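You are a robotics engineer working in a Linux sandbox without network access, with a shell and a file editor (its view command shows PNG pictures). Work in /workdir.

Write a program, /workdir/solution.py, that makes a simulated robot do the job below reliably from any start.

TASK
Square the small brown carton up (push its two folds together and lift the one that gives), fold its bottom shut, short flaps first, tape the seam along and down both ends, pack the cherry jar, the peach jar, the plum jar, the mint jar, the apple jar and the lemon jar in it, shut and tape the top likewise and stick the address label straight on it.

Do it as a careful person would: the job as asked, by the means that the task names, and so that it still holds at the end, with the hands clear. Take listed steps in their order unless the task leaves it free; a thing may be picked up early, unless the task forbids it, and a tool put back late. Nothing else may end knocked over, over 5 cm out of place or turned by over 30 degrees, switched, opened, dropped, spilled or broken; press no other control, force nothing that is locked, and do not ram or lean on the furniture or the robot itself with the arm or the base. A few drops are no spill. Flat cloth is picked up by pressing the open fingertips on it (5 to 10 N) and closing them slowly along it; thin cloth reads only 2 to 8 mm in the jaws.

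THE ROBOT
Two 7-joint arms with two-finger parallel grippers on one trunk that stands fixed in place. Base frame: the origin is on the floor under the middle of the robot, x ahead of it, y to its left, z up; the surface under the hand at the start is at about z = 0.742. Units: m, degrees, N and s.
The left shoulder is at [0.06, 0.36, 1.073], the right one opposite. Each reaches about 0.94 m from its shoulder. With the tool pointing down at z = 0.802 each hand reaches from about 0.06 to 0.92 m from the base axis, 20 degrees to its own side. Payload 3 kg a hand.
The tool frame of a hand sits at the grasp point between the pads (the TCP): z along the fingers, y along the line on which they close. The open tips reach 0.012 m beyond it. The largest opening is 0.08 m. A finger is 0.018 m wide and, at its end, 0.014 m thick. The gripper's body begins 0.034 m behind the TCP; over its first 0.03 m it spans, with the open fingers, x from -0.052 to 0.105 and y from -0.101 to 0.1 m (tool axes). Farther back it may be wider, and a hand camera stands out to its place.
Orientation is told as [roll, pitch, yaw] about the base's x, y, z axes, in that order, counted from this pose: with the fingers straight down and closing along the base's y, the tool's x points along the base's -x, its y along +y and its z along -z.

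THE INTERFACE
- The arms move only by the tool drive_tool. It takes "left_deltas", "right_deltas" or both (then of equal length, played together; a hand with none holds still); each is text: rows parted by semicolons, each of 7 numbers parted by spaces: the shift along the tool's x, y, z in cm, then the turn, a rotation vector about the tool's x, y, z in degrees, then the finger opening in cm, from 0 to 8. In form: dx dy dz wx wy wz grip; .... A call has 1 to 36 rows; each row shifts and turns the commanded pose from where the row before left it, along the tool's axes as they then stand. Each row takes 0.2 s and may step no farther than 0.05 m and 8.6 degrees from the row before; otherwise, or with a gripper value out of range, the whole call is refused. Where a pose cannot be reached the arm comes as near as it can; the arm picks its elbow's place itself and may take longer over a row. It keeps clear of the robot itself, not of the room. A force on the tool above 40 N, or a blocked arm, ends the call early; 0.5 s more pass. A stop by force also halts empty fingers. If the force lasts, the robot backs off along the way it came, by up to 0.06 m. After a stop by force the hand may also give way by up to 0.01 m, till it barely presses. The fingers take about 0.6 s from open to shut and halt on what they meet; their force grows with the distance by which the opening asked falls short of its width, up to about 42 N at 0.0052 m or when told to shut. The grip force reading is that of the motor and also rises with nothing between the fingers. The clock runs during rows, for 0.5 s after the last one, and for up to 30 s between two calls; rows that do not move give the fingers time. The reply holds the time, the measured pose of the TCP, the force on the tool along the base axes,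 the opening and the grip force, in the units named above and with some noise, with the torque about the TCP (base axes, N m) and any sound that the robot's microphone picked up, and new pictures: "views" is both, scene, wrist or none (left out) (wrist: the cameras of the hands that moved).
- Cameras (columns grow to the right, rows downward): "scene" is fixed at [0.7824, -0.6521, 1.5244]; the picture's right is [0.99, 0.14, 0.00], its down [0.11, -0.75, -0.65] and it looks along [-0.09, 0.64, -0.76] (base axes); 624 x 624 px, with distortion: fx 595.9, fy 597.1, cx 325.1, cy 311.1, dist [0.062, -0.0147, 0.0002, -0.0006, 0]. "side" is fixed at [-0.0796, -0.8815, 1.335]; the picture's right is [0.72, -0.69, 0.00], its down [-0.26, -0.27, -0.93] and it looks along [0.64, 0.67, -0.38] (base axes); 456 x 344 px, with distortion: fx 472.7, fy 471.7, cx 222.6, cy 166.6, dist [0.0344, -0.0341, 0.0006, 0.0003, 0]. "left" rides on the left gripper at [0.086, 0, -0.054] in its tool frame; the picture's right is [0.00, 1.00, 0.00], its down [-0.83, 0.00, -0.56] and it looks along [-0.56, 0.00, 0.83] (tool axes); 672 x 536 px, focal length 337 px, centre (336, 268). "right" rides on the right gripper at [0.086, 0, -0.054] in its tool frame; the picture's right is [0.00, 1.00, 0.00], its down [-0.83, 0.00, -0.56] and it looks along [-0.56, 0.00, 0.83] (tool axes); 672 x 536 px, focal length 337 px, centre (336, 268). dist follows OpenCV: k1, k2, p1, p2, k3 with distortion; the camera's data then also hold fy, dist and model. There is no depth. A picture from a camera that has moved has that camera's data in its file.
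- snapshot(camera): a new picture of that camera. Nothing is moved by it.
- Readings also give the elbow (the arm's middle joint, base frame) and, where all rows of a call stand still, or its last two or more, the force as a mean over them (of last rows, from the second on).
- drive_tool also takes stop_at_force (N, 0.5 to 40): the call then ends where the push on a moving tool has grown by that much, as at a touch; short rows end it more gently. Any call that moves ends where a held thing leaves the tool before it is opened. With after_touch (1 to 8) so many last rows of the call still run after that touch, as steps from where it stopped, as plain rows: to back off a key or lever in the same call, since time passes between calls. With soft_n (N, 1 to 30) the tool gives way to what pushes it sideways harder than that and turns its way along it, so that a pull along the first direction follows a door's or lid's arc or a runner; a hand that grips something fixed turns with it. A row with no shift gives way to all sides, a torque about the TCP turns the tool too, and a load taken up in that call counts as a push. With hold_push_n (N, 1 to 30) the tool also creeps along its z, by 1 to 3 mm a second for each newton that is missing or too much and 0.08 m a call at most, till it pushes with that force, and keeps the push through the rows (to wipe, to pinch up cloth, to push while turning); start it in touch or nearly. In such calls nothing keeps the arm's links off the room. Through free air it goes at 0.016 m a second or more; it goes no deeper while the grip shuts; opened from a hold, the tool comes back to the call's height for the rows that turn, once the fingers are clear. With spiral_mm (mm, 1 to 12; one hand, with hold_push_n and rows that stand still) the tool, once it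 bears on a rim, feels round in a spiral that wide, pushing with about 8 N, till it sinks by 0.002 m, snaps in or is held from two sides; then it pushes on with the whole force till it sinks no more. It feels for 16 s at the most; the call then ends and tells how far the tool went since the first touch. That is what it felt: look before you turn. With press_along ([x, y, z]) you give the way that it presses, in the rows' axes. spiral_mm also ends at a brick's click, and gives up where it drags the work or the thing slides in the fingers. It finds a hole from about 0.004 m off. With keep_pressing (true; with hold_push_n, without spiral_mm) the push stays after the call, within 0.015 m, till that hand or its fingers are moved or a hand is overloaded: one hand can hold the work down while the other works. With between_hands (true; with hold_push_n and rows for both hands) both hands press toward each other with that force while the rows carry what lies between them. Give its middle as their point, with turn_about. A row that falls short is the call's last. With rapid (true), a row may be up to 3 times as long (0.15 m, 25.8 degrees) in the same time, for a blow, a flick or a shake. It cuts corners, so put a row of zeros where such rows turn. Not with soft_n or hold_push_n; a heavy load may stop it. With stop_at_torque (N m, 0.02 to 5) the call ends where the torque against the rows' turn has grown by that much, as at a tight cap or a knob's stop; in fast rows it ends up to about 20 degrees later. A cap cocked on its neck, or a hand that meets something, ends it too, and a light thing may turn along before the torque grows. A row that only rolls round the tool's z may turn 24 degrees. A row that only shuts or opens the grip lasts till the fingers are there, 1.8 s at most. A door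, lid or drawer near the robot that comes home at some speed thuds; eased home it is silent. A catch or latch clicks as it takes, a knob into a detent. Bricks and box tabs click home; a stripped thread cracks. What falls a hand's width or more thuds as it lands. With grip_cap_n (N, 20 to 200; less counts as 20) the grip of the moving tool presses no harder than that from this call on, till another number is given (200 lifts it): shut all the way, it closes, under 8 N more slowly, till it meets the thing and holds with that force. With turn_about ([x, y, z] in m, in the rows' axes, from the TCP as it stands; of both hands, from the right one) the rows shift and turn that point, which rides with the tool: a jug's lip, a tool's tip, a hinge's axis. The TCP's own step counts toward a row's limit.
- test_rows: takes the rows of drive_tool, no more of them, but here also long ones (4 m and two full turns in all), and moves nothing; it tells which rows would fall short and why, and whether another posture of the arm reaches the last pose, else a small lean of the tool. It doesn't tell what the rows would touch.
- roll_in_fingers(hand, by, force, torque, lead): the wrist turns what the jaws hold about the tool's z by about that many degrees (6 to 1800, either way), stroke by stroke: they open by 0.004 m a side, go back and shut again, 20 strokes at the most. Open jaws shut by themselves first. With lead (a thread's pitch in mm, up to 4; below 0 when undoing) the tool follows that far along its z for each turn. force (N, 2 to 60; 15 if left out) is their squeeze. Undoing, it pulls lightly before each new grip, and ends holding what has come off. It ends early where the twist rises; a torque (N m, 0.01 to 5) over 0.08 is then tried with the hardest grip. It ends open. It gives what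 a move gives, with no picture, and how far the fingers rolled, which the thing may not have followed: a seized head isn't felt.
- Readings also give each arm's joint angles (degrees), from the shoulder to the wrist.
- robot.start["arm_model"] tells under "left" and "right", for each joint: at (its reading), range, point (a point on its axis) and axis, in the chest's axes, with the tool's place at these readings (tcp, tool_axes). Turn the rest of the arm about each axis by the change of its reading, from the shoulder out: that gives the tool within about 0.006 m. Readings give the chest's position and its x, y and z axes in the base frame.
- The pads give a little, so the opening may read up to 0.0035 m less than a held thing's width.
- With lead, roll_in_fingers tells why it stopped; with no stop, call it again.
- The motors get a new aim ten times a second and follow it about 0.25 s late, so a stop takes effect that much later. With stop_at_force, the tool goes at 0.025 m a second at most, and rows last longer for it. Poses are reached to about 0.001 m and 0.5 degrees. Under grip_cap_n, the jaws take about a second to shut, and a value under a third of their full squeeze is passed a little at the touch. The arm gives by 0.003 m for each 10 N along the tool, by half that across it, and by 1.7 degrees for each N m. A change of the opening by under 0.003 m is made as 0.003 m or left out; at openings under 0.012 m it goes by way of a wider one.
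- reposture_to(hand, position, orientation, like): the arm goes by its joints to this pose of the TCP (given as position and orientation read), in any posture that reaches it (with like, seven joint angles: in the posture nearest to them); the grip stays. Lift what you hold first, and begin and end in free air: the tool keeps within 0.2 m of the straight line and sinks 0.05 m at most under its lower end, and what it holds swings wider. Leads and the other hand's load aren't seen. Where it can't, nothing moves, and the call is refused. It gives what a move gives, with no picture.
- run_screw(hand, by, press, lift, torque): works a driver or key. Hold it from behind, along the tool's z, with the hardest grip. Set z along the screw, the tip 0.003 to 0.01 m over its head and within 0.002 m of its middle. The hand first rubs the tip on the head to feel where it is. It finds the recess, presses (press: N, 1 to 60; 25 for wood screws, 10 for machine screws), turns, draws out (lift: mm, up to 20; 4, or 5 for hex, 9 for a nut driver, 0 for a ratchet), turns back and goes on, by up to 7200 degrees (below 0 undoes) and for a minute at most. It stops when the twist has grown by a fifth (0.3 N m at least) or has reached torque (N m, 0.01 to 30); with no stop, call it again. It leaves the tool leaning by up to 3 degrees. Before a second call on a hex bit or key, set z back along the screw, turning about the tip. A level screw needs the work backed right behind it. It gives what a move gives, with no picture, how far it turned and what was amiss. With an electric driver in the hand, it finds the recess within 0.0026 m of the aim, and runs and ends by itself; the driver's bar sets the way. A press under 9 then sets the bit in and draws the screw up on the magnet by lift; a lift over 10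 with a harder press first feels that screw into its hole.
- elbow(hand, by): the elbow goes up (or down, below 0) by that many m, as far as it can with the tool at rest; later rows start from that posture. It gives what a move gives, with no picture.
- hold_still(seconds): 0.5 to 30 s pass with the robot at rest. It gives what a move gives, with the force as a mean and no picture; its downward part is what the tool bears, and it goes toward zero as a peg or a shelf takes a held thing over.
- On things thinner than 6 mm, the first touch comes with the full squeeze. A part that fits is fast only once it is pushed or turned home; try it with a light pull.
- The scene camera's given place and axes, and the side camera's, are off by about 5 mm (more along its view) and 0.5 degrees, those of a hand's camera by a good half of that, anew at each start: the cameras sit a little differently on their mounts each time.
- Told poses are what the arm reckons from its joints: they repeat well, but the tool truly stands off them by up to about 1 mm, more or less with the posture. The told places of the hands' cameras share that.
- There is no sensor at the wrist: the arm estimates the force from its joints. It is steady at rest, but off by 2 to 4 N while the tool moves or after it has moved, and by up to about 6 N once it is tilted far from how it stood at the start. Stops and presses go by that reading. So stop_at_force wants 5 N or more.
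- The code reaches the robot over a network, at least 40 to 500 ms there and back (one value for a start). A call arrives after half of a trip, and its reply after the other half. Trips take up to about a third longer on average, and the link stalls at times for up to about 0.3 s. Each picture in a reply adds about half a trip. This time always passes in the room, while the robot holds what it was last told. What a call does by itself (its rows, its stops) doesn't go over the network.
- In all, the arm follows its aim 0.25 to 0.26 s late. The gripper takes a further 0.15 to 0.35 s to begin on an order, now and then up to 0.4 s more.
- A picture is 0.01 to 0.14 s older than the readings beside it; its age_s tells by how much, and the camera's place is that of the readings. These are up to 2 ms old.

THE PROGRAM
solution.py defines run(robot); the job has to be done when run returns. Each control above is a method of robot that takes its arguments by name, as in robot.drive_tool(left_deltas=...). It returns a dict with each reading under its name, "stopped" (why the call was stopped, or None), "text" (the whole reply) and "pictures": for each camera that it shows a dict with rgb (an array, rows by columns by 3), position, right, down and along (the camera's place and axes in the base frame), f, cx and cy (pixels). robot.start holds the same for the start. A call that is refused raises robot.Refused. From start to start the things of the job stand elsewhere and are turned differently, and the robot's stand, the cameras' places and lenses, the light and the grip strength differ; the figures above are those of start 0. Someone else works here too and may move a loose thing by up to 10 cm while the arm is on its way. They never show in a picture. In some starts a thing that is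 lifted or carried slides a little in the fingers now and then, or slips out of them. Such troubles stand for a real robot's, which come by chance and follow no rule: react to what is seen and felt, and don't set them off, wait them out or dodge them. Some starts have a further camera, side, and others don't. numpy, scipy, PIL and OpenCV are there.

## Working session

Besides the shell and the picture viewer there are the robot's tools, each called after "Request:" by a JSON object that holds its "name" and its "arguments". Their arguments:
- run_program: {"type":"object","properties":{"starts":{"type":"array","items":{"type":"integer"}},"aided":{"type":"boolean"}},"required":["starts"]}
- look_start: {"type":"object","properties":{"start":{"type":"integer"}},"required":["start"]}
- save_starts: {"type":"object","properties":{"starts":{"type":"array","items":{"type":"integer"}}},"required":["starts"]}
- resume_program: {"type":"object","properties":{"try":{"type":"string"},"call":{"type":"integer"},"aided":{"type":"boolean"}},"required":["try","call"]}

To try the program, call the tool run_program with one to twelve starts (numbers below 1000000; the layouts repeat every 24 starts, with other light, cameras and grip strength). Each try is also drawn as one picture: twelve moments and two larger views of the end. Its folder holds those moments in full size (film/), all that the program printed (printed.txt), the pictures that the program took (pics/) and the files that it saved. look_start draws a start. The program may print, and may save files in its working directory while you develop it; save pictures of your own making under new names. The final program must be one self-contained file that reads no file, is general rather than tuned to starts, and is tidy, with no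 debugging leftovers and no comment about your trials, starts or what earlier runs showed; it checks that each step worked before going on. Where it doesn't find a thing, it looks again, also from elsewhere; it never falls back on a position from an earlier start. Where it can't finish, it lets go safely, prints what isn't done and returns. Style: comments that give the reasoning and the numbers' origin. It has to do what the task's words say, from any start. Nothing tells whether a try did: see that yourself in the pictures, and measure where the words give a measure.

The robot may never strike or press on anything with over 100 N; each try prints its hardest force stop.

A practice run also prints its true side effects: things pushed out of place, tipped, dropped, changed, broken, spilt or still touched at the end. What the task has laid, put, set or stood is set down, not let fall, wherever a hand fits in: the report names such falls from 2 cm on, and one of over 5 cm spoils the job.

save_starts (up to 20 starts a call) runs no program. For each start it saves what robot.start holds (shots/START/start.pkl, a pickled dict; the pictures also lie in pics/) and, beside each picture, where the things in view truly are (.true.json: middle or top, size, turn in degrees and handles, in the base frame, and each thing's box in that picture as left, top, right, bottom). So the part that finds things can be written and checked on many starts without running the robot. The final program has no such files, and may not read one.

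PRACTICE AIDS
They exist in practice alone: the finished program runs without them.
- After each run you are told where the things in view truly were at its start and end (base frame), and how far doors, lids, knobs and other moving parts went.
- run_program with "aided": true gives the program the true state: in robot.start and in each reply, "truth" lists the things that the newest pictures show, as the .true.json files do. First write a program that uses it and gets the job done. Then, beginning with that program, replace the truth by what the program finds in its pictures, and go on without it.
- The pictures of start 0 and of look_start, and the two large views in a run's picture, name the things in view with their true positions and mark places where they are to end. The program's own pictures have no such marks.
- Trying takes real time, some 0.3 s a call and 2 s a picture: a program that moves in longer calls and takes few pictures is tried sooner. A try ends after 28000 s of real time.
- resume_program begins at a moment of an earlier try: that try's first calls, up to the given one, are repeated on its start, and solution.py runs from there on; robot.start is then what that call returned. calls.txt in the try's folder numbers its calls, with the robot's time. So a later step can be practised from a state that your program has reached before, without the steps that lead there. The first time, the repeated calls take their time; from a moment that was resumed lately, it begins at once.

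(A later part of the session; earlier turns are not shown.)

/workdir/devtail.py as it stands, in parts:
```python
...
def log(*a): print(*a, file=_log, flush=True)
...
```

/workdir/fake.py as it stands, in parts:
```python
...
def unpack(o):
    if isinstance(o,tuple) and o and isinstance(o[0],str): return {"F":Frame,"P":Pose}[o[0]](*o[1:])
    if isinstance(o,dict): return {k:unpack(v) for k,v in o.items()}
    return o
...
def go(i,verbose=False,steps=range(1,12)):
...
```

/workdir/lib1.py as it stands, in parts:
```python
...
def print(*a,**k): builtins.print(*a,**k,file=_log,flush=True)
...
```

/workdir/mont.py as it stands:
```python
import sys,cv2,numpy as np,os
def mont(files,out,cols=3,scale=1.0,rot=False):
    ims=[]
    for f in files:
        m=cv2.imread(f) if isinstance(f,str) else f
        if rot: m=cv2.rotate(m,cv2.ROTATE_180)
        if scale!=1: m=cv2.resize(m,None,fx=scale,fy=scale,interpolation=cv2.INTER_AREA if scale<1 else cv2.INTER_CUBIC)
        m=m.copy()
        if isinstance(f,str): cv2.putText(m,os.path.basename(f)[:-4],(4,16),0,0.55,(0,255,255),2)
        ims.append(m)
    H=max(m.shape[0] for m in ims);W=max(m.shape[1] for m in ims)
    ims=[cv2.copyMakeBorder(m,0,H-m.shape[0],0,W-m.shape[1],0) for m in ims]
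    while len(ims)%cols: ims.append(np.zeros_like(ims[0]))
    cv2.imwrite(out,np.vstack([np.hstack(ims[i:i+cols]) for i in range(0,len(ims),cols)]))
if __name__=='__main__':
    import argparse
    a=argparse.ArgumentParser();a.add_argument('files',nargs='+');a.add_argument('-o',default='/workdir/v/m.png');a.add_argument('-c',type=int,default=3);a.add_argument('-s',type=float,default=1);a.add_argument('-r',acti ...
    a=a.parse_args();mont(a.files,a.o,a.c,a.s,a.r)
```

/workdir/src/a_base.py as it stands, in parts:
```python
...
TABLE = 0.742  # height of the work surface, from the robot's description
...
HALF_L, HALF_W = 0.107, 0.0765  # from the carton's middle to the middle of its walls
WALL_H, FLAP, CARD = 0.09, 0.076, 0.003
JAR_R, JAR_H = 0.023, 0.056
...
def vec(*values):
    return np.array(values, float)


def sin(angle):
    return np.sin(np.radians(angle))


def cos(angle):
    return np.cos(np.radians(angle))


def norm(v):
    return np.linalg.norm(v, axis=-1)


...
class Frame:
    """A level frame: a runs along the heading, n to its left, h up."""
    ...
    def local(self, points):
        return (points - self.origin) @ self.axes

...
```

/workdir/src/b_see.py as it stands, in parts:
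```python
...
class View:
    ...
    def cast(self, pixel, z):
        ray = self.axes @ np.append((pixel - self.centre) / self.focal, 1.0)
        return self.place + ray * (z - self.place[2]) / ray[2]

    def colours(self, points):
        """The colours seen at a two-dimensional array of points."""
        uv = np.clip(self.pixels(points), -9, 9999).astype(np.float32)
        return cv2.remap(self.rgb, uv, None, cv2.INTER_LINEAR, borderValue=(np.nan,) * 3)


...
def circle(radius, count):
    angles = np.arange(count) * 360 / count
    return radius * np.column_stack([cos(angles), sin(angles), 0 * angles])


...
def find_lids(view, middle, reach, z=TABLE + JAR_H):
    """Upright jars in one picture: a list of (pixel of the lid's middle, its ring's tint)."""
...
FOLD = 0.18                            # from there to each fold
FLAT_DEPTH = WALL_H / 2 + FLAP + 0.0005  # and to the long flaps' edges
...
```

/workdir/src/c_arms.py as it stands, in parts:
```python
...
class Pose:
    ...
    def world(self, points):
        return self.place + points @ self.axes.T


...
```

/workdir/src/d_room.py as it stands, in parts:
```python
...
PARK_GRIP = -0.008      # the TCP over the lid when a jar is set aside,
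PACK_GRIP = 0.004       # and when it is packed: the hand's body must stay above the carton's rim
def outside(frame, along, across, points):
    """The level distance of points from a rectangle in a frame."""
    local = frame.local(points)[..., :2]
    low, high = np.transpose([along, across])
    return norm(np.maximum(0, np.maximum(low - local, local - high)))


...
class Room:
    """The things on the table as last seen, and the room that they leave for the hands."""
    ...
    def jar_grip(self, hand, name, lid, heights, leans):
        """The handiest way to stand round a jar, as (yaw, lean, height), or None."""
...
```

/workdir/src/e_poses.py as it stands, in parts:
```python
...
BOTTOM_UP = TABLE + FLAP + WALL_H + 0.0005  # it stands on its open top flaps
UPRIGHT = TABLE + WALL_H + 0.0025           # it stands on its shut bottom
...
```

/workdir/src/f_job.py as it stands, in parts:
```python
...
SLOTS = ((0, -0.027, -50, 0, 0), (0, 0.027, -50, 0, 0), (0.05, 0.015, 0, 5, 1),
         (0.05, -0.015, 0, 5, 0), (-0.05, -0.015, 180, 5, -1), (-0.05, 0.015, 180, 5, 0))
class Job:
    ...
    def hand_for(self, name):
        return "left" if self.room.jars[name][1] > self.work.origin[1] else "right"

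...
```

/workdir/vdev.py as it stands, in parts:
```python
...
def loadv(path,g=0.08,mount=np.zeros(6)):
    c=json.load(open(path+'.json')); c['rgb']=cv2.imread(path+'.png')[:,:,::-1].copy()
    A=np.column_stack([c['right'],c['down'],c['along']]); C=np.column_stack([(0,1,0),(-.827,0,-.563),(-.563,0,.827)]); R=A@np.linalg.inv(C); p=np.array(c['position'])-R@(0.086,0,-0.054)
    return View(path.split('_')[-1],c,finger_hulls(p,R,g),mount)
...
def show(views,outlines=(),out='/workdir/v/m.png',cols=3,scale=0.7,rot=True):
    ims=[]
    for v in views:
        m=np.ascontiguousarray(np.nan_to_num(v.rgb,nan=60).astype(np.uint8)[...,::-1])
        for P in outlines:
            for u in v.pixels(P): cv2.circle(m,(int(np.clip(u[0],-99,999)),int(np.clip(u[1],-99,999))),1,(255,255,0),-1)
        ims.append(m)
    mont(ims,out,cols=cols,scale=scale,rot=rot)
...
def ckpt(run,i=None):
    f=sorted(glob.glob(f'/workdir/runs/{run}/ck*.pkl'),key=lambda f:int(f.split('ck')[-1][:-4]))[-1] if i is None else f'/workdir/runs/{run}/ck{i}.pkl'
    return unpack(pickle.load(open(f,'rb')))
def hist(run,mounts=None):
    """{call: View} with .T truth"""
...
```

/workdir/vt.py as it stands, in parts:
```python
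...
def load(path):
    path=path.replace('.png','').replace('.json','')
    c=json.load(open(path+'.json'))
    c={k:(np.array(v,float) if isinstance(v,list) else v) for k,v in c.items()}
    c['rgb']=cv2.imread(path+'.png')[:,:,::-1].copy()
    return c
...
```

```bash
cd /workdir && Q=1 W=130 ./C 065_start20 resumed | sed -E 's/ROL.*//' | tail -n +4; python3 - <<'E'
import glob,cv2
from mont import mont
f=sorted(glob.glob('runs/065_start20/pics/*t.png'))[-6:]; print(f)
mont([cv2.imread(g) for g in f],'v/m.png',cols=3,scale=0.75,rot=False)
E
```

```text
154   |l .724,.427,.818 lag -0.0,-0.4,0.8 g49.9 
155   |l .723,.427,.765 lag -0.5,-0.1,0.3 g49.9 
156   |l .724,.427,.758 lag -0.0,-0.4,2.0 g49.9 
157   |l .724,.427,.758 lag -0.1,-0.0,2.3 g22.1 
   GUN gripped handle [-49.  -0. -12.] droop -0 age 0 t 283.5
160   |l .724,.427,.777 lag -0.0,0.2,1.1 g22.1 
   GUN 0.02 handle [-49.   0. -13.] droop -0 age 0 t 285.2
162   |l .723,.427,.906 lag -0.9,-0.2,0.1 g22.1 
   GUN 0.13 handle [-43.  -0. -25.] droop 15 age 0 t 287.3
165   |l .620,.277,1.101 lag -0.5,-0.3,1.0 g22.1 
   GUN way handle [-43.  -0. -25.] droop 14 age 0 t 290.2
167   |l .442,.043,1.154 lag 0.5,0.0,0.6 g22.1 
   GUN down handle [-44.   0. -25.] droop 15 age 0 t 294.4
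169   |l .459,-.037,1.124 lag 0.1,-1.1,0.2 g22.1 
   GUN near handle [-44.   0. -25.] droop 15 age 0 t 296.1
173   |l .401,-.055,1.022 lag 0.1,-0.4,0.6 g22.1 
   GUN near handle [-43.   0. -24.] droop 15 age 0 t 298.5
177   |l .401,-.054,1.022 lag 0.5,-0.1,0.6 g22.1 
   GUN wait handle [-44.   0. -24.] droop 15 age 0 t 306.4
== TROUBLE end ['<module>:22']
    TRUTH box .6140 .0290 .8630 psi 17.4 age 0 ctn [.637, -.044, .863] y17.0 t90 lebo 90 frbo 90 riwa 90 ribo 90 bawa 90 babo 90 l
['runs/065_start20/pics/193_left.png', 'runs/065_start20/pics/198_left.png', 'runs/065_start20/pics/205_left.png', 'runs/065_start20/pics/206_right.png', 'runs/065_start20/pics/209_left.png', 'runs/065_start20/pics/210_right.png']
```

View /workdir/v/m.png

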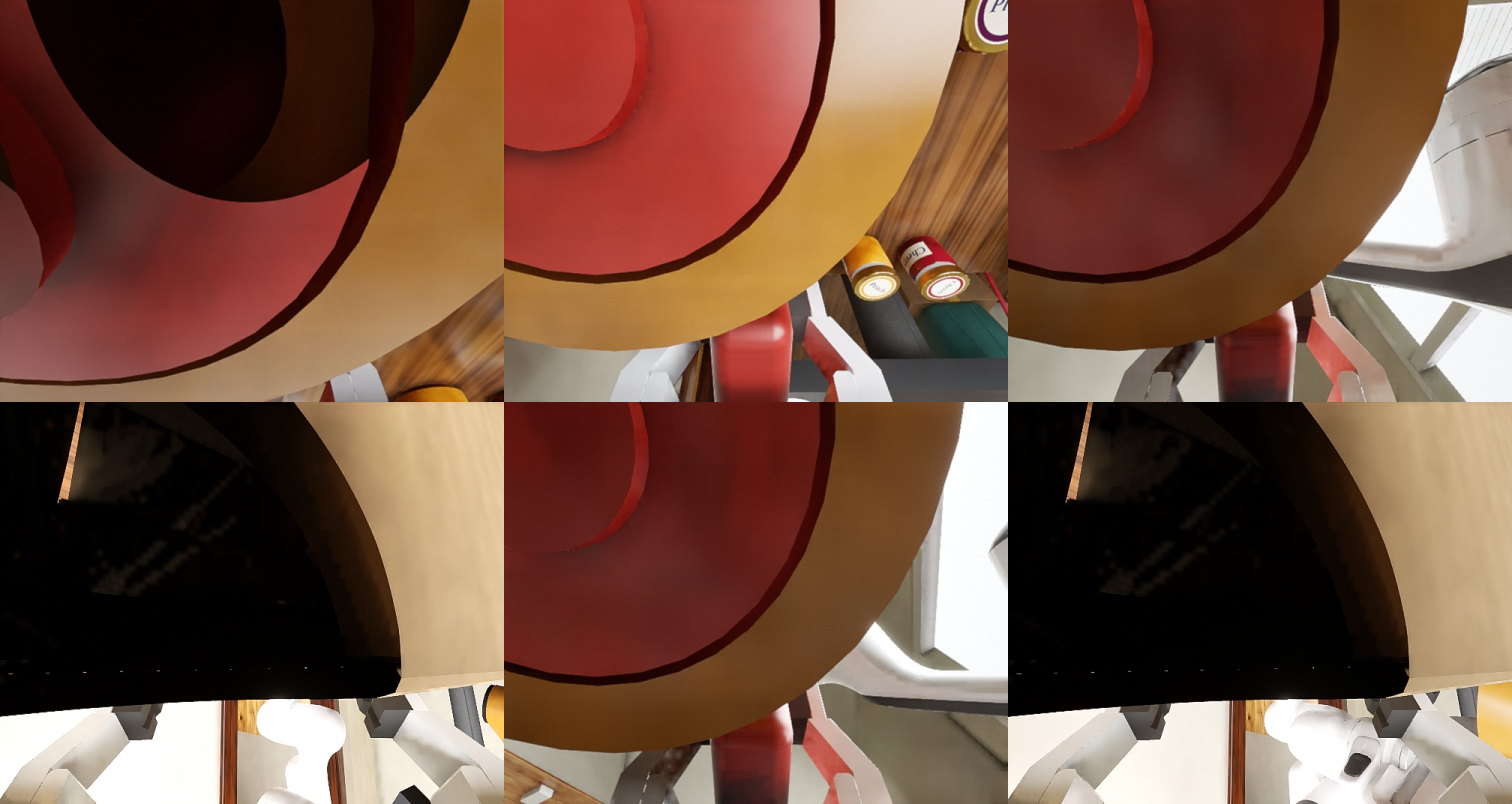

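```bash
cd /workdir && Q=1 W=200 ./C 061_start21 "STEP 1" | cut -c1-250; grep -A2 "== STEP 0" runs/061_start21/log.txt | head -0; grep "room\|cherr" runs/061_start21/log.txt | cut -c1-420; grep -B8 -A8 "left the tool" runs/061_start17/log.txt | sed -E 's/ q[-0-9,]+//; s/ F [-0-9,]+//' | cut -c1-250 | sed -n 3,14p
```

```text
== STEP 1 square the carton up (call 13, t 13)
14 :828  |l .700,.372,1.040 lag 0.4,0.1,0.1 g80.0 
15 :830 RP |l .520,.410,1.070 lag 0.2,0.4,0.1 g80.0 
16 :1021  |r .700,-.168,1.040 lag -0.3,0.0,-0.1 g64.0 
17 :1016  |r .621,-.149,.932 lag -0.2,0.2,-0.2 g64.0 
18 :1030  |r .621,-.149,.858 lag -0.1,0.1,-0.3 g64.0 
  JARS app 1.0,-0.3 lem 0.3,-0.0
20 :1045  |r .621,-.149,.932 lag -0.3,-0.2,-0.1 g64.0 
21 :1016  |r .621,-.149,.931 lag -0.3,-0.3,-0.5 g64.0 
22 :1030  |r .621,-.149,.938 lag -0.3,-0.4,-0.5 g64.0 
  JARS app 0.2,-0.1 lem -0.2,0.1 min 0.0,0.6
24 :1045  |r .621,-.149,.938 lag -0.3,-0.4,-0.5 g64.0 
== TROUBLE no way to grip the mint jar ['square_up:1075', 'clear_the_table:975', 'carry:984', 'set_aside:1056', 'take_jar:1027']
    TRUTH box .7100 .1195 .7480 psi -90.0 age 11 ctn [0.71, .195, .744] y-90.0 t0 riwa 2 ribo -0 bawa 178 rito -0 babo 0 bato 0
  LOC read_room:867 lying_outline 0.7088 0.1185 0.0 [] share 0.69
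  LOC read_room:868 gun_outline 0.6681 0.4649 9.3 [0.016] share 0.74
  LOC read_room:870 label_outline 0.7594 -0.2450 0.0 [] share 0.98
  LOC read_room:871 leaflet_outline 0.8803 0.1186 -0.0 [] share 0.88
    cherr 0.625,0.345,0.770 peach 0.727,0.365,0.770 plum  0.809,0.365,0.770 mint  0.622,-0.149,0.770 apple 0.613,-0.232,0.770 lemon 0.731,-0.110,0.770 addre 0.760,-0.245,0.817 y-90.0 t0 red t 0.670,0.465,0.771 y10.0 t0
    room 0.544 -0.32763914785815074 0.6883608521418502 work [ 0.612  0.03  20.   ] mounts [-0.0014 -0.0021  0.0038  0.0789 -0.0573 -0.0165] [-0.0001  0.0003  0.0099 -0.1918 -0.1368  0.0743] jars che [0.6246 0.3437] pea [0.7268 0.3638] plu [0.8088 0.3638] min [ 0.6214 -0.1489] app [ 0.6124 -0.232 ] lem [ 0.7306 -0.1101]
    cherr 0.625,0.345,0.770 peach 0.727,0.365,0.770 plum  0.809,0.365,0.770 mint  0.697,-0.214,0.770 apple 0.613,-0.232,0.770 lemon 0.731,-0.110,0.770 addre 0.760,-0.245,0.817 y-90.0 t0 red t 0.670,0.465,0.771 y10.0 t0
```

```bash
cd /workdir && cat > t1.py <<'E'
import pickle,glob,numpy as np,re
for run in sorted(glob.glob('runs/06[1]_start*')+glob.glob('runs/05[689]_start*')+glob.glob('runs/060_start*')):
    try: L=open(run+'/log.txt').read().split('\n')
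    except: continue
    out=[];last=None
    for i,l in enumerate(L):
        if l.startswith('  JARS') and i>3:
            # hover twice without grip = moved or not seen
            nxt=L[i+1].split()[1] if len(L[i+1].split())>1 else ''
            if nxt.startswith('take_jar') and 'g64' in L[i+1].replace('g63.','g64.') and float(re.search(r'\|. \S+?,\S+?,(\S+)',L[i+1])[1])>0.92: out.append(L[i-1].split()[0]+':'+re.search(r'\|(. \S+)',L[i-1])[1])
        if 'left the' in l or 'slip' in l.lower() or 'thud' in l: out.append('SLIP '+l[:40]+l[-90:])
    if out: print(run[5:],out)
h=pickle.load(open('runs/061_start21/hist.pkl','rb'))
print({k:v for k,v in h[-1][3].items() if 'label' in k})
E
python3 t1.py
```

```text
058_start12 ['276:r 0.801,-0.099,0.857']
058_start15 ['69:r 0.793,-0.220,0.856']
058_start17 ['SLIP 50 swing_to:963  |l 0.656,0.300,0.878 laow 4 (left hand): the held thing left the tool; the commanded pose is now the measured one', "SLIP == TROUBLE stopped in row 4 (left hand):ar_the_table:938', 'set_aside:1007', 'swing_to:963', 'go:525', 'together:549', 'note:522']"]
061_start14 ['312:r 0.589,-0.268,0.858', '316:r 0.588,-0.268,0.938']
061_start21 ['18:r 0.621,-0.149,0.858', '22:r 0.621,-0.149,0.938']
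061_start22 ['18:l 0.606,0.252,0.858', '22:l 0.603,0.293,0.858']
061_start23 ['46:r 0.728,-0.231,0.858', '50:r 0.728,-0.231,0.938']
{'address label': {'name': 'address label', 'centre': [0.76, -0.245, 0.817], 'size': [0.076, 0.114, 0.0], 'yaw': -90.0, 'tilt': 0, 'foot_top_z': [0.816, 0.818], 'n': 23}, 'label feeder': {'name': 'label feeder', 'centre': [0.786, -0.245, 0.779], 'size': [0.12, 0.118, 0.075], 'yaw': -90.0, 'tilt': 0, 'foot_top_z': [0.742, 0.817], 'n': 23}}
```

```bash
cd /workdir && for s in 14 22 23 17 20; do echo "# $s"; grep "^    cherr" runs/061_start$s/log.txt | sed -n '1p;2p;$p' | cut -c1-175 | sed 's/,0\.770//g'; done; grep -A14 "^31[12] " runs/061_start14/log.txt | sed -E 's/ q[-0-9,]+//; s/ F [-0-9,]+//' | head -12; grep -A10 "^46 " runs/061_start23/log.txt | sed -E 's/ q[-0-9,]+//; s/ F [-0-9,]+//' | head -12;  grep -n "carry:" runs/061_start17/log.txt | head -3; grep -B4 -A5 -m1 "carry:" runs/061_start17/log.txt | sed -E 's/ q[-0-9,]+//; s/ F [-0-9,]+//' | cut -c1-200; python3 - <<'E'
from vdev import *
H=hist('061_start21'); show([H[19],H[23]],cols=2,scale=1,rot=False)
E
```

```text
# 14
    cherr 0.614,0.364 peach 0.700,0.362 plum  0.796,0.377 mint  0.678,-0.116 apple 0.596,-0.197 lemon 0.893,-0.171 addre 0.744,-0.228,0.817
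    cherr 0.589,0.502 peach 0.589,0.574 plum  0.796,0.377 mint  0.588,-0.268 apple 0.596,-0.197 lemon 0.759,-0.098 addre 0.744,-0.228,0.817
    cherr 0.626,0.040,0.773 peach 0.607,0.091,0.773 plum  0.643,0.132,0.777 mint  0.668,0.072,0.777 apple 0.591,0.002,0.777 lemon 0.564,0.060,0.777 addre 0.744,-0.228,0.817 y-
# 22
    cherr 0.606,0.252 peach 0.680,0.242 plum  0.764,0.249 mint  0.665,-0.329 apple 0.703,-0.209 lemon 0.633,-0.226 addre 0.841,-0.287,0.817
    cherr 0.592,0.312 peach 0.592,0.482 plum  0.642,0.363 mint  0.665,-0.329 apple 0.590,-0.288 lemon 0.633,-0.226 addre 0.841,-0.287,0.817
    cherr 0.592,0.312 peach 0.592,0.482 plum  0.642,0.363 mint  0.665,-0.329 apple 0.590,-0.288 lemon 0.633,-0.226 addre 0.841,-0.287,0.817
# 23
    cherr 0.607,0.237 peach 0.727,0.265 plum  0.809,0.265 mint  0.635,-0.288 apple 0.727,-0.230 lemon 0.809,-0.230 addre 0.760,-0.345,0.817
    cherr 0.591,0.412 peach 0.591,0.481 plum  0.660,0.451 mint  0.635,-0.288 apple 0.590,-0.228 lemon 0.809,-0.230 addre 0.760,-0.345,0.817
    cherr 0.591,0.412 peach 0.591,0.481 plum  0.660,0.451 mint  0.635,-0.288 apple 0.590,-0.228 lemon 0.809,-0.230 addre 0.760,-0.345,0.817
# 17
    cherr 0.639,0.272 peach 0.741,0.273 plum  0.837,0.290 mint  0.673,-0.331 apple 0.716,-0.208 lemon 0.797,-0.214 addre 0.836,-0.332,0.817
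    cherr 0.589,0.251 peach 0.589,0.321 plum  0.589,0.390 mint  0.673,-0.331 apple 0.586,-0.230 lemon 0.797,-0.214 addre 0.836,-0.332,0.817
    cherr 0.622,0.004,0.773 peach 0.604,0.054,0.773 plum  0.642,0.093,0.777 mint  0.663,0.031,0.777 apple 0.586,-0.033,0.777 lemon 0.564,0.028,0.777 addre 0.836,-0.332,0.817 y
# 20
    cherr 0.628,0.261 peach 0.729,0.295 plum  0.823,0.292 mint  0.674,-0.364 apple 0.633,-0.207 lemon 0.755,-0.215 addre 0.757,-0.335,0.817
    cherr 0.593,0.232 peach 0.593,0.302 plum  0.823,0.292 mint  0.674,-0.364 apple 0.592,-0.238 lemon 0.755,-0.215 addre 0.757,-0.335,0.817
    cherr 0.592,0.232 peach 0.593,0.302 plum  0.823,0.292 mint  0.674,-0.364 apple 0.592,-0.238 lemon 0.755,-0.215 addre 0.757,-0.335,0.817
311 swing_to:1016  |r 0.589,-0.269,0.932 lag 0.5,-0.1,0.0 g64.0 
312 take_jar:1030  |r 0.589,-0.268,0.858 lag 0.7,0.2,0.3 g64.0 
  JARS
314 take_jar:1045  |r 0.589,-0.268,0.932 lag 0.2,0.3,-0.4 g64.0 
315 swing_to:1016  |r 0.589,-0.268,0.932 lag 0.3,0.4,0.0 g64.0 
316 take_jar:1030  |r 0.588,-0.268,0.938 lag 0.1,0.3,0.1 g64.0 
  JARS app -0.1,0.1 min 0.4,-0.8
318 take_jar:1045  |r 0.588,-0.268,0.938 lag -0.0,0.3,0.1 g64.0 
319 swing_to:1016  |r 0.652,-0.264,0.933 lag 0.7,0.4,0.6 g64.0 
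320 take_jar:1030  |r 0.652,-0.265,0.858 lag 0.6,-0.2,-0.1 g64.0 
  JARS app -0.4,0.7 min 0.3,-0.7
322 take_jar:1036  |r 0.651,-0.265,0.802 lag 0.2,0.2,0.0 g64.0 
46 take_jar:1030  |r 0.728,-0.231,0.858 lag -0.3,-0.1,0.1 g64.0 
  JARS
48 take_jar:1045  |r 0.728,-0.231,0.932 lag 0.3,0.5,0.5 g64.0 
49 swing_to:1016  |r 0.728,-0.231,0.932 lag 0.4,0.0,0.0 g64.0 
50 take_jar:1030  |r 0.728,-0.231,0.938 lag -0.0,0.0,-0.5 g64.0 
  JARS lem 0.7,-0.8 min 0.3,-0.3 app 0.8,0.2
52 take_jar:1045  |r 0.728,-0.231,0.938 lag 0.1,0.0,-0.3 g64.0 
53 swing_to:1016  |r 0.670,-0.198,0.932 lag 0.6,-0.3,-0.2 g64.0 
54 take_jar:1030  |r 0.669,-0.198,0.858 lag -0.4,-0.4,-0.3 g64.0 
  JARS min 1.5,-1.2 app 1.6,-0.7
56 take_jar:1036  |r 0.671,-0.198,0.790 lag -0.0,0.3,0.0 g64.0 
```

View /workdir/v/m.png

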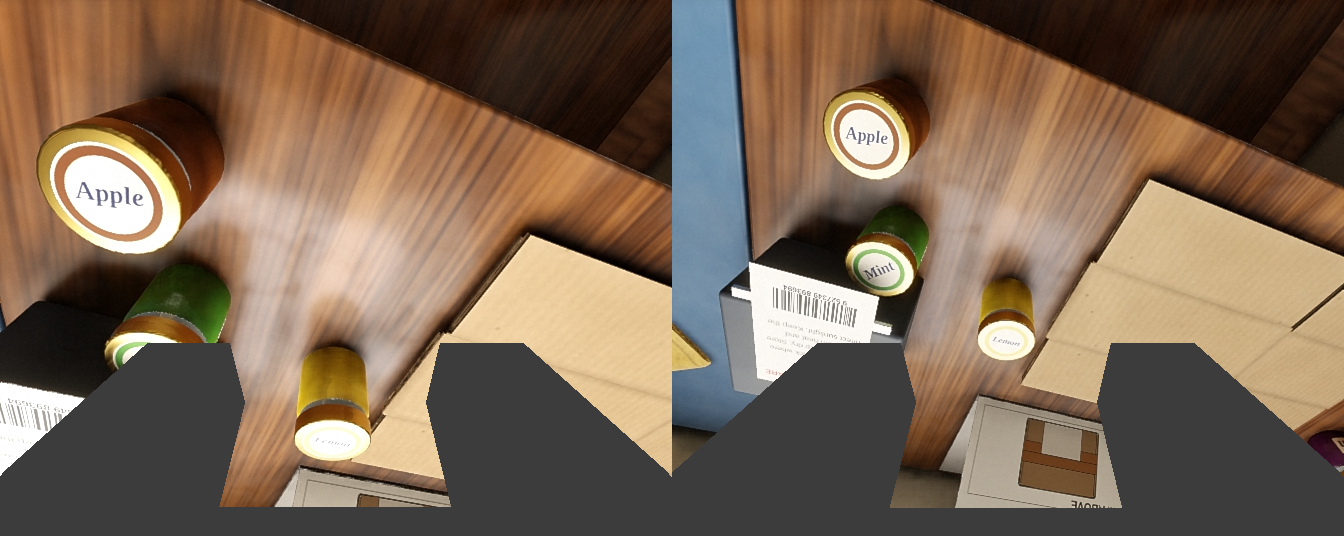

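```bash
cd /workdir && cat > t1.py <<'E'
import sys; sys.argv=['x']
from fake import *
import io,contextlib,collections
from multiprocessing import Pool
def one(i):
    rng=np.random.default_rng(i); out=[]
    with contextlib.redirect_stdout(io.StringIO()): job=go(i,False,[1])
    room=job.room; parked=dict(room.jars); first=unpack(pickle.load(open(f'/workdir/v/lay{i}.pkl','rb')))['room']['jars']
    base=Room.clearance
    for phase,jars in (('first',first),('pack',parked)):
        box=job.work
        def cl(points,but=()):
            d=base(room,points,but)
            if phase=='pack': d=min(d,np.hypot(outside(box,(-.109,.109),(-.155,.155),points),np.maximum(points[:,2]-UPRIGHT-0.012,0)).min(),np.hypot(outside(box,(-.109,.109),(-.078,.078),points),np.maximum(points[:,2]-UPRIGHT-FLAP,0)).min())
            return d
        room.clearance=cl
        for k,name in enumerate(jars):
            if phase=='first' and norm(first[name]-parked[name])<0.001: continue
            for _ in range(4):
              for t in range(50):
                room.jars=dict(jars) if phase=='first' else {n:p for j,(n,p) in enumerate(jars.items()) if j>=k}
                a=rng.uniform(0,360); lid=jars[name]+rng.uniform(0.04,0.1)*vec(cos(a),sin(a),0)
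                ok=lid[0]>room.front+0.03 and lid[1]>room.right+0.03 and outside(room.label,(-0.033,0.086),(-.06,.06),lid)>0.028
                lab=room.label; room.label=Frame(5,5,0,0); ok=ok and base(room,lid+circle(JAR_R,12)-0.05*Z,[name])>0.005; room.label=lab
                ok=ok and (outside(job.flat,(-FLAT_DEPTH,FLAT_DEPTH),(-FOLD,FOLD),lid)>0.028 if phase=='first' else outside(box,(-.109,.109),(-.078,.078),lid)>0.028)
                if ok: break
              if not ok: continue
              room.jars[name]=lid; hand=job.hand_for(name)
              L=sorted(range(-32,33,4),key=abs)
              if phase=='pack' and room.jar_grip(hand,name,lid,[PACK_GRIP],[SLOTS[k][3]]): r='direct'
              elif room.jar_grip(hand,name,lid,(PARK_GRIP,PACK_GRIP),L): r='park'
              else:
                room.jars={name:lid}
                if room.jar_grip(hand,name,lid,(PARK_GRIP,PACK_GRIP),L): r='neighbour'
                elif phase=='pack' and outside(box,(-.109,.109),(-.155,.155),lid)<0.04: r='flap %d'%(round((outside(box,(-1,1),(0,0),lid)-0.155)/0.02)*20)
                elif outside(room.label,(-0.057,0.086),(-.06,.06),lid)<0.06: r='feeder '+('front' if room.label.local(lid)[0]<-0.05 else 'side')
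                elif lid[0]>0.8: r='far'
                else: r='gun' if hand=='left' else 'other'
              out.append((phase,r))
    return out
R=sum(Pool(8).map(one,range(24)),[])
for k,v in sorted(collections.Counter(R).items()): print(k,v)
E
nproc; time python3 t1.py
```

```text
2
('first', 'far') 14
('first', 'feeder front') 1
('first', 'park') 389
('pack', 'direct') 462
('pack', 'far') 3
('pack', 'feeder front') 1
('pack', 'flap -20') 10
('pack', 'flap -40') 3
('pack', 'flap 0') 16
('pack', 'flap 20') 4
('pack', 'gun') 1
('pack', 'park') 73
real	2m11.913s
user	4m18.499s
sys	0m0.127s
```

```bash
cd /workdir && cat > t1.py <<'E'
from vdev import *
import re
def amber(rgb): return (rgb[...,0]-rgb[...,2])/(rgb[...,0]+rgb[...,2]+20)
for s in range(12,20):
    run=f'061_start{s}'; H=hist(run); L=open(f'runs/{run}/log.txt').read().split('\n')
    for i,l in enumerate(L):
        if ' tape:1329' in l:
            n=int(l.split()[0]); w=[x for x in L[i:i+3] if 'LOC' in x][0].split(); vs=[H[n+1],H[n+2]]
            z=BOTTOM_UP if vs[0].place[2]>1.04 else UPRIGHT
            w2=[x for x in L[i+3:i+10] if 'LOC' in x][0].split()
            box=Frame(*map(float,w2[3:6]),z); o=[]
            path=[(-HALF_L-CARD/2,h) for h in np.linspace(-0.035,-0.008,5)]+[(a,CARD/2) for a in np.linspace(-0.1,0.1,11)]+[(HALF_L+CARD/2,h) for h in np.linspace(-0.008,-0.035,5)]
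            ns=np.arange(-0.05,0.0501,0.002)
            P=box.world(np.array([[(a,n_,h) for n_ in ns] for a,h in path]))
            A=np.array([amber(v.colours(P)) for v in vs])
            A[0,:5]=np.nan;A[1,-5:]=np.nan
            c=np.nanmean(A[:,:,abs(ns)<0.013],2)-np.nanmean(A[:,:,abs(ns)>0.037],2)
            d=np.nanmax(c,0)
            prof=np.nanmax(A-np.nanmean(A[:,:,abs(ns)>0.037],2)[...,None],0)
            cen=[(np.clip(p,0,None)*ns).sum()/np.clip(p,0,None).sum()*1000 for p in prof[[2,6,10,14,18]]]
            print(s,'B' if z>0.9 else 'T',np.round(d*100).astype(int),np.round(cen),w[3:6],w[-1],w2[3:6])
# packed lids
for s in (12,14,15,16,17,19):
    run=f'061_start{s}'; H=hist(run); ck=ckpt(run,9) if s!=15 else None
    if not ck: continue
    n=ck['n']; box=ck['job']['box']; vs=[H[k] for k in H if n-4<=k<=n]
    print(s,[[np.round(box.local(v.cast(p,TABLE+JAR_H+0.005))[:2]*1000).astype(int).tolist() for p,_ in find_lids(v,box.origin[:2],0.12,TABLE+JAR_H+0.005)] for v in vs])
show(vs+[loadv('runs/064_start20/pics/190_left')],cols=3,scale=0.8,rot=False)
E
ls runs/064_start20/pics/*left.png; python3 t1.py
```

```text
runs/064_start20/pics/187_left.png
runs/064_start20/pics/190_left.png
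runs/064_start20/pics/197_left.png
12 B [30 31 31 30 31 35 32 32 32 32 32 32 31 28 29 30 37 37 37 37 37] [3. 3. 2. 2. 0.] ['0.6169', '0.0857', '21.0'] 0.68 ['0.6147', '0.0848', '21.3']
12 T [30 30 30 30 31 29 28 31 29 31 31 30 29 26 25 27 38 39 38 37 37] [3. 4. 2. 2. 1.] ['0.6287', '0.0799', '22.2'] 0.84 ['0.6259', '0.0780', '22.1']
13 B [30 31 34 30 34 32 31 31 31 32 34 34 32 30 29 30 38 39 38 38 38] [1. 1. 2. 3. 2.] ['0.6186', '0.0343', '20.2'] 0.83 ['0.6220', '0.0347', '19.3']
14 B [ 1  0  2 39 37 24 27 27 28 30 32 31 29 27 26 27  0  0  0  0  0] [  1.   0.   2.   3. -27.] ['0.6164', '0.0642', '18.2'] 0.81 ['0.6142', '0.0630', '18.0']
15 B [33 34 34 35 34 31 30 31 30 31 33 33 30 27 25 27 34 35 36 37 37] [3. 4. 2. 3. 1.] ['0.6281', '0.0419', '22.1'] 0.59 ['0.6270', '0.0407', '22.0']
16 B [28 28 28 29 30 15 35 33 33 34 35 35 34 32 32 32 38 38 38 38 38] [-1. -2.  1.  1. -0.] ['0.5977', '0.0618', '19.5'] 0.95 ['0.6011', '0.0638', '19.3']
17 B [32 35 35 35 36 28 29 27 27 29 31 31 30 28 27 28 38 38 38 38 38] [-0.  1.  1.  1. -0.] ['0.6351', '0.0289', '20.0'] 0.78 ['0.6317', '0.0276', '20.1']
18 B [28 29 29 29 31 30 31 31 30 32 34 34 32 31 31 31 39 38 38 38 39] [0. 3. 2. 1. 0.] ['0.6163', '0.0373', '22.6'] 0.93 ['0.6196', '0.0389', '23.2']
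19 B [31 32 33 33 33 28 31 31 29 30 32 30 28 25 24 25 29 30 31 34 36] [ 1.  2.  1. -0. -0.] ['0.6058', '0.0320', '21.1'] 0.89 ['0.6105', '0.0338', '21.2']
19 T [31 32 32 32 33 27 30 30 26 28 29 28 27 25 23 25 37 37 37 37 37] [ 2.  3.  2. -1. -1.] ['0.6013', '0.0287', '20.3'] 0.95 ['0.6057', '0.0302', '20.7']
12 [[[-48, -53], [1, -26], [0, 29], [51, -18], [-50, 12]], [[-2, 28], [49, -13], [-52, 18], [-1, -27], [48, 54]]]
14 [[[0, -26], [0, 27], [-51, 14], [-48, -52], [50, -18]], [[0, 25], [-50, 17], [0, -28], [50, 53], [51, -13]]]
16 [[[1, -27], [1, 27], [-48, -54], [51, -19], [-46, 11]], [[50, -15], [1, -29], [1, 24], [-47, 16], [51, 51]]]
17 [[[2, -24], [50, -16], [-45, -50], [2, 29], [-45, 14]], [[3, -28], [53, 53], [3, 25], [-45, 17], [51, -14]]]
19 [[[3, -26], [-51, -53], [3, 28], [-50, 13], [53, -17]], [[3, -28], [53, 54], [2, 25], [-50, 18], [53, -12]]]
```

```bash
cd /workdir && ./D 061_start14 | sed -n '/STEP 5/,/STEP 6/p' | sed -n 13,36p; echo; ./D 061_start15 | sed -n '/STEP 5/,/STEP 6/p' | sed -n 16,32p;  python3 - <<'E'
from vdev import *
H=hist('061_start14'); L=open('runs/061_start14/log.txt').read().split('\n')
n=int([l for l in L if ' tape:1329' in l][0].split()[0])
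show([H[n+1],H[n+2],loadv('runs/064_start20/pics/190_left',0.0)],cols=3,scale=0.8,rot=False)
E
```

```text
174 1290  F 2,-2,-4 g22.0 ROL -0.1,0.4,-0.5 T-0.12 
175 1290  F 0,-3,-2 g22.0 ROL -1.4,0.4,-0.9 T0.15 
176 1290  F -1,-3,-2 g22.0 ROL -5.0,0.4,-1.5 T0.60 
177 1290  F -1,-3,-2 g22.0 ROL -5.5,0.4,-1.5 T0.58 
178 1277  F -2,-3,-2 g22.0 ROL -4.7,0.5,-1.6 T0.40 
179 1277  F 2,-3,-4 g22.0 ROL 0.1,0.1,-0.7 T-0.11 heard: rip 
180 1299  F 2,-3,-2 g22.0 ROL 0.1,0.5,-0.0 T-0.01 
181 1299  F 2,-3,4 g22.0 ROL 0.1,0.5,2.3 T-0.02 heard: rip 
182 1277  F -0,-3,5 g22.0 ROL -1.1,-0.0,2.2 T-0.04 heard: rip 
183 1303  |r .635,-.004,.926 lag 0.1,-0.8,5.9 F -2,-1,13 g80.0 
184 1277  F 2,-2,3 g22.0 ROL -1.9,1.1,1.1 T0.19 heard: rip, rip, rip, rip 
185 1277  F 2,-2,-2 g22.0 ROL 0.2,0.4,-1.1 T-0.16 heard: rip 
186 1310  F 3,-2,-3 g22.0 ROL 1.0,0.9,-0.8 T-0.24 
187 1310  F 6,-2,-2 g22.0 ROL 3.1,0.6,-1.9 T-0.65 
188 1310  F 7,-2,-2 g22.0 ROL 3.2,0.7,-2.3 T-0.84 
189 1310  F 6,-2,-2 g22.2 ROL 3.7,0.8,-1.8 T-0.75 
190 1310  F 7,-1,-1 g22.2 ROL 4.1,0.7,-1.8 T-0.79 
191 1277  F 5,-2,-3 g22.4 ROL 3.4,1.1,-1.5 T-0.88 
192 1277  F 6,-2,-3 g22.4 ROL 2.9,0.8,-1.2 T-0.77 heard: snap 
193 1277  F 2,-3,-2 g22.4 ROL -0.5,1.5,-0.9 T-0.21 
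194 1277  F 2,-2,-2 g22.0 ROL 0.4,-0.8,0.2 T-0.14 
195 1267  F 2,-2,-2 g22.0 ROL 0.4,-0.7,0.1 T-0.15 
196 1268  F 1,1,-2 g22.0 ROL -0.4,-0.6,-1.3 T0.40 
197 1269  F -0,2,-4 g22.0 ROL -0.1,-0.5,0.7 T0.26 

197 1277  F -6,-4,-3 g22.1 ROL -5.7,1.1,-1.2 T0.83 heard: rip 
198 1277  F -3,-2,-3 g22.1 ROL 0.3,1.1,-0.0 T0.15 
199 1299  F -3,-2,2 g22.1 ROL -0.9,0.1,1.2 T0.07 heard: rip 
200 1299  F -3,-2,8 g22.1 ROL -0.8,-0.1,3.0 T0.23 
201 1277  F -4,-3,8 g22.1 ROL -2.4,-1.1,2.7 T0.29 heard: rip 
202 1303  |r .651,-.023,.927 lag -0.1,-0.7,6.8 F -3,-3,14 g79.8 
203 1277  F -4,-1,2 g21.9 ROL -3.6,0.3,2.2 T0.28 heard: rip, rip, rip, rip 
204 1277  F -3,-1,-1 g22.1 ROL -0.5,0.4,0.0 T-0.21 heard: rip 
205 1310  F -2,-1,-2 g22.1 ROL 0.0,0.5,-0.9 T-0.32 
206 1310  F 1,0,-2 g22.1 ROL 3.6,0.5,-1.0 T-0.67 heard: rip 
207 1277  F 1,-1,-2 g22.1 ROL 3.6,0.6,-1.7 T-0.82 heard: rip 
208 1277  F 1,-1,-3 g22.1 ROL 2.8,0.1,-0.7 T-0.72 
209 1277  F 1,-0,-4 g22.1 ROL 2.7,0.1,-0.9 T-0.84 heard: snap 
210 1277  F -2,-1,-3 g22.1 ROL -0.9,0.1,0.2 T-0.05 
211 1277  F -2,-3,-3 g22.1 ROL -1.2,0.2,-0.1 T0.07 
212 1267  F -2,-3,-3 g22.1 ROL -1.4,-0.1,-0.3 T0.09 
213 1268  F -2,1,-2 g22.1 ROL -0.9,-0.2,-1.3 T0.11 
```

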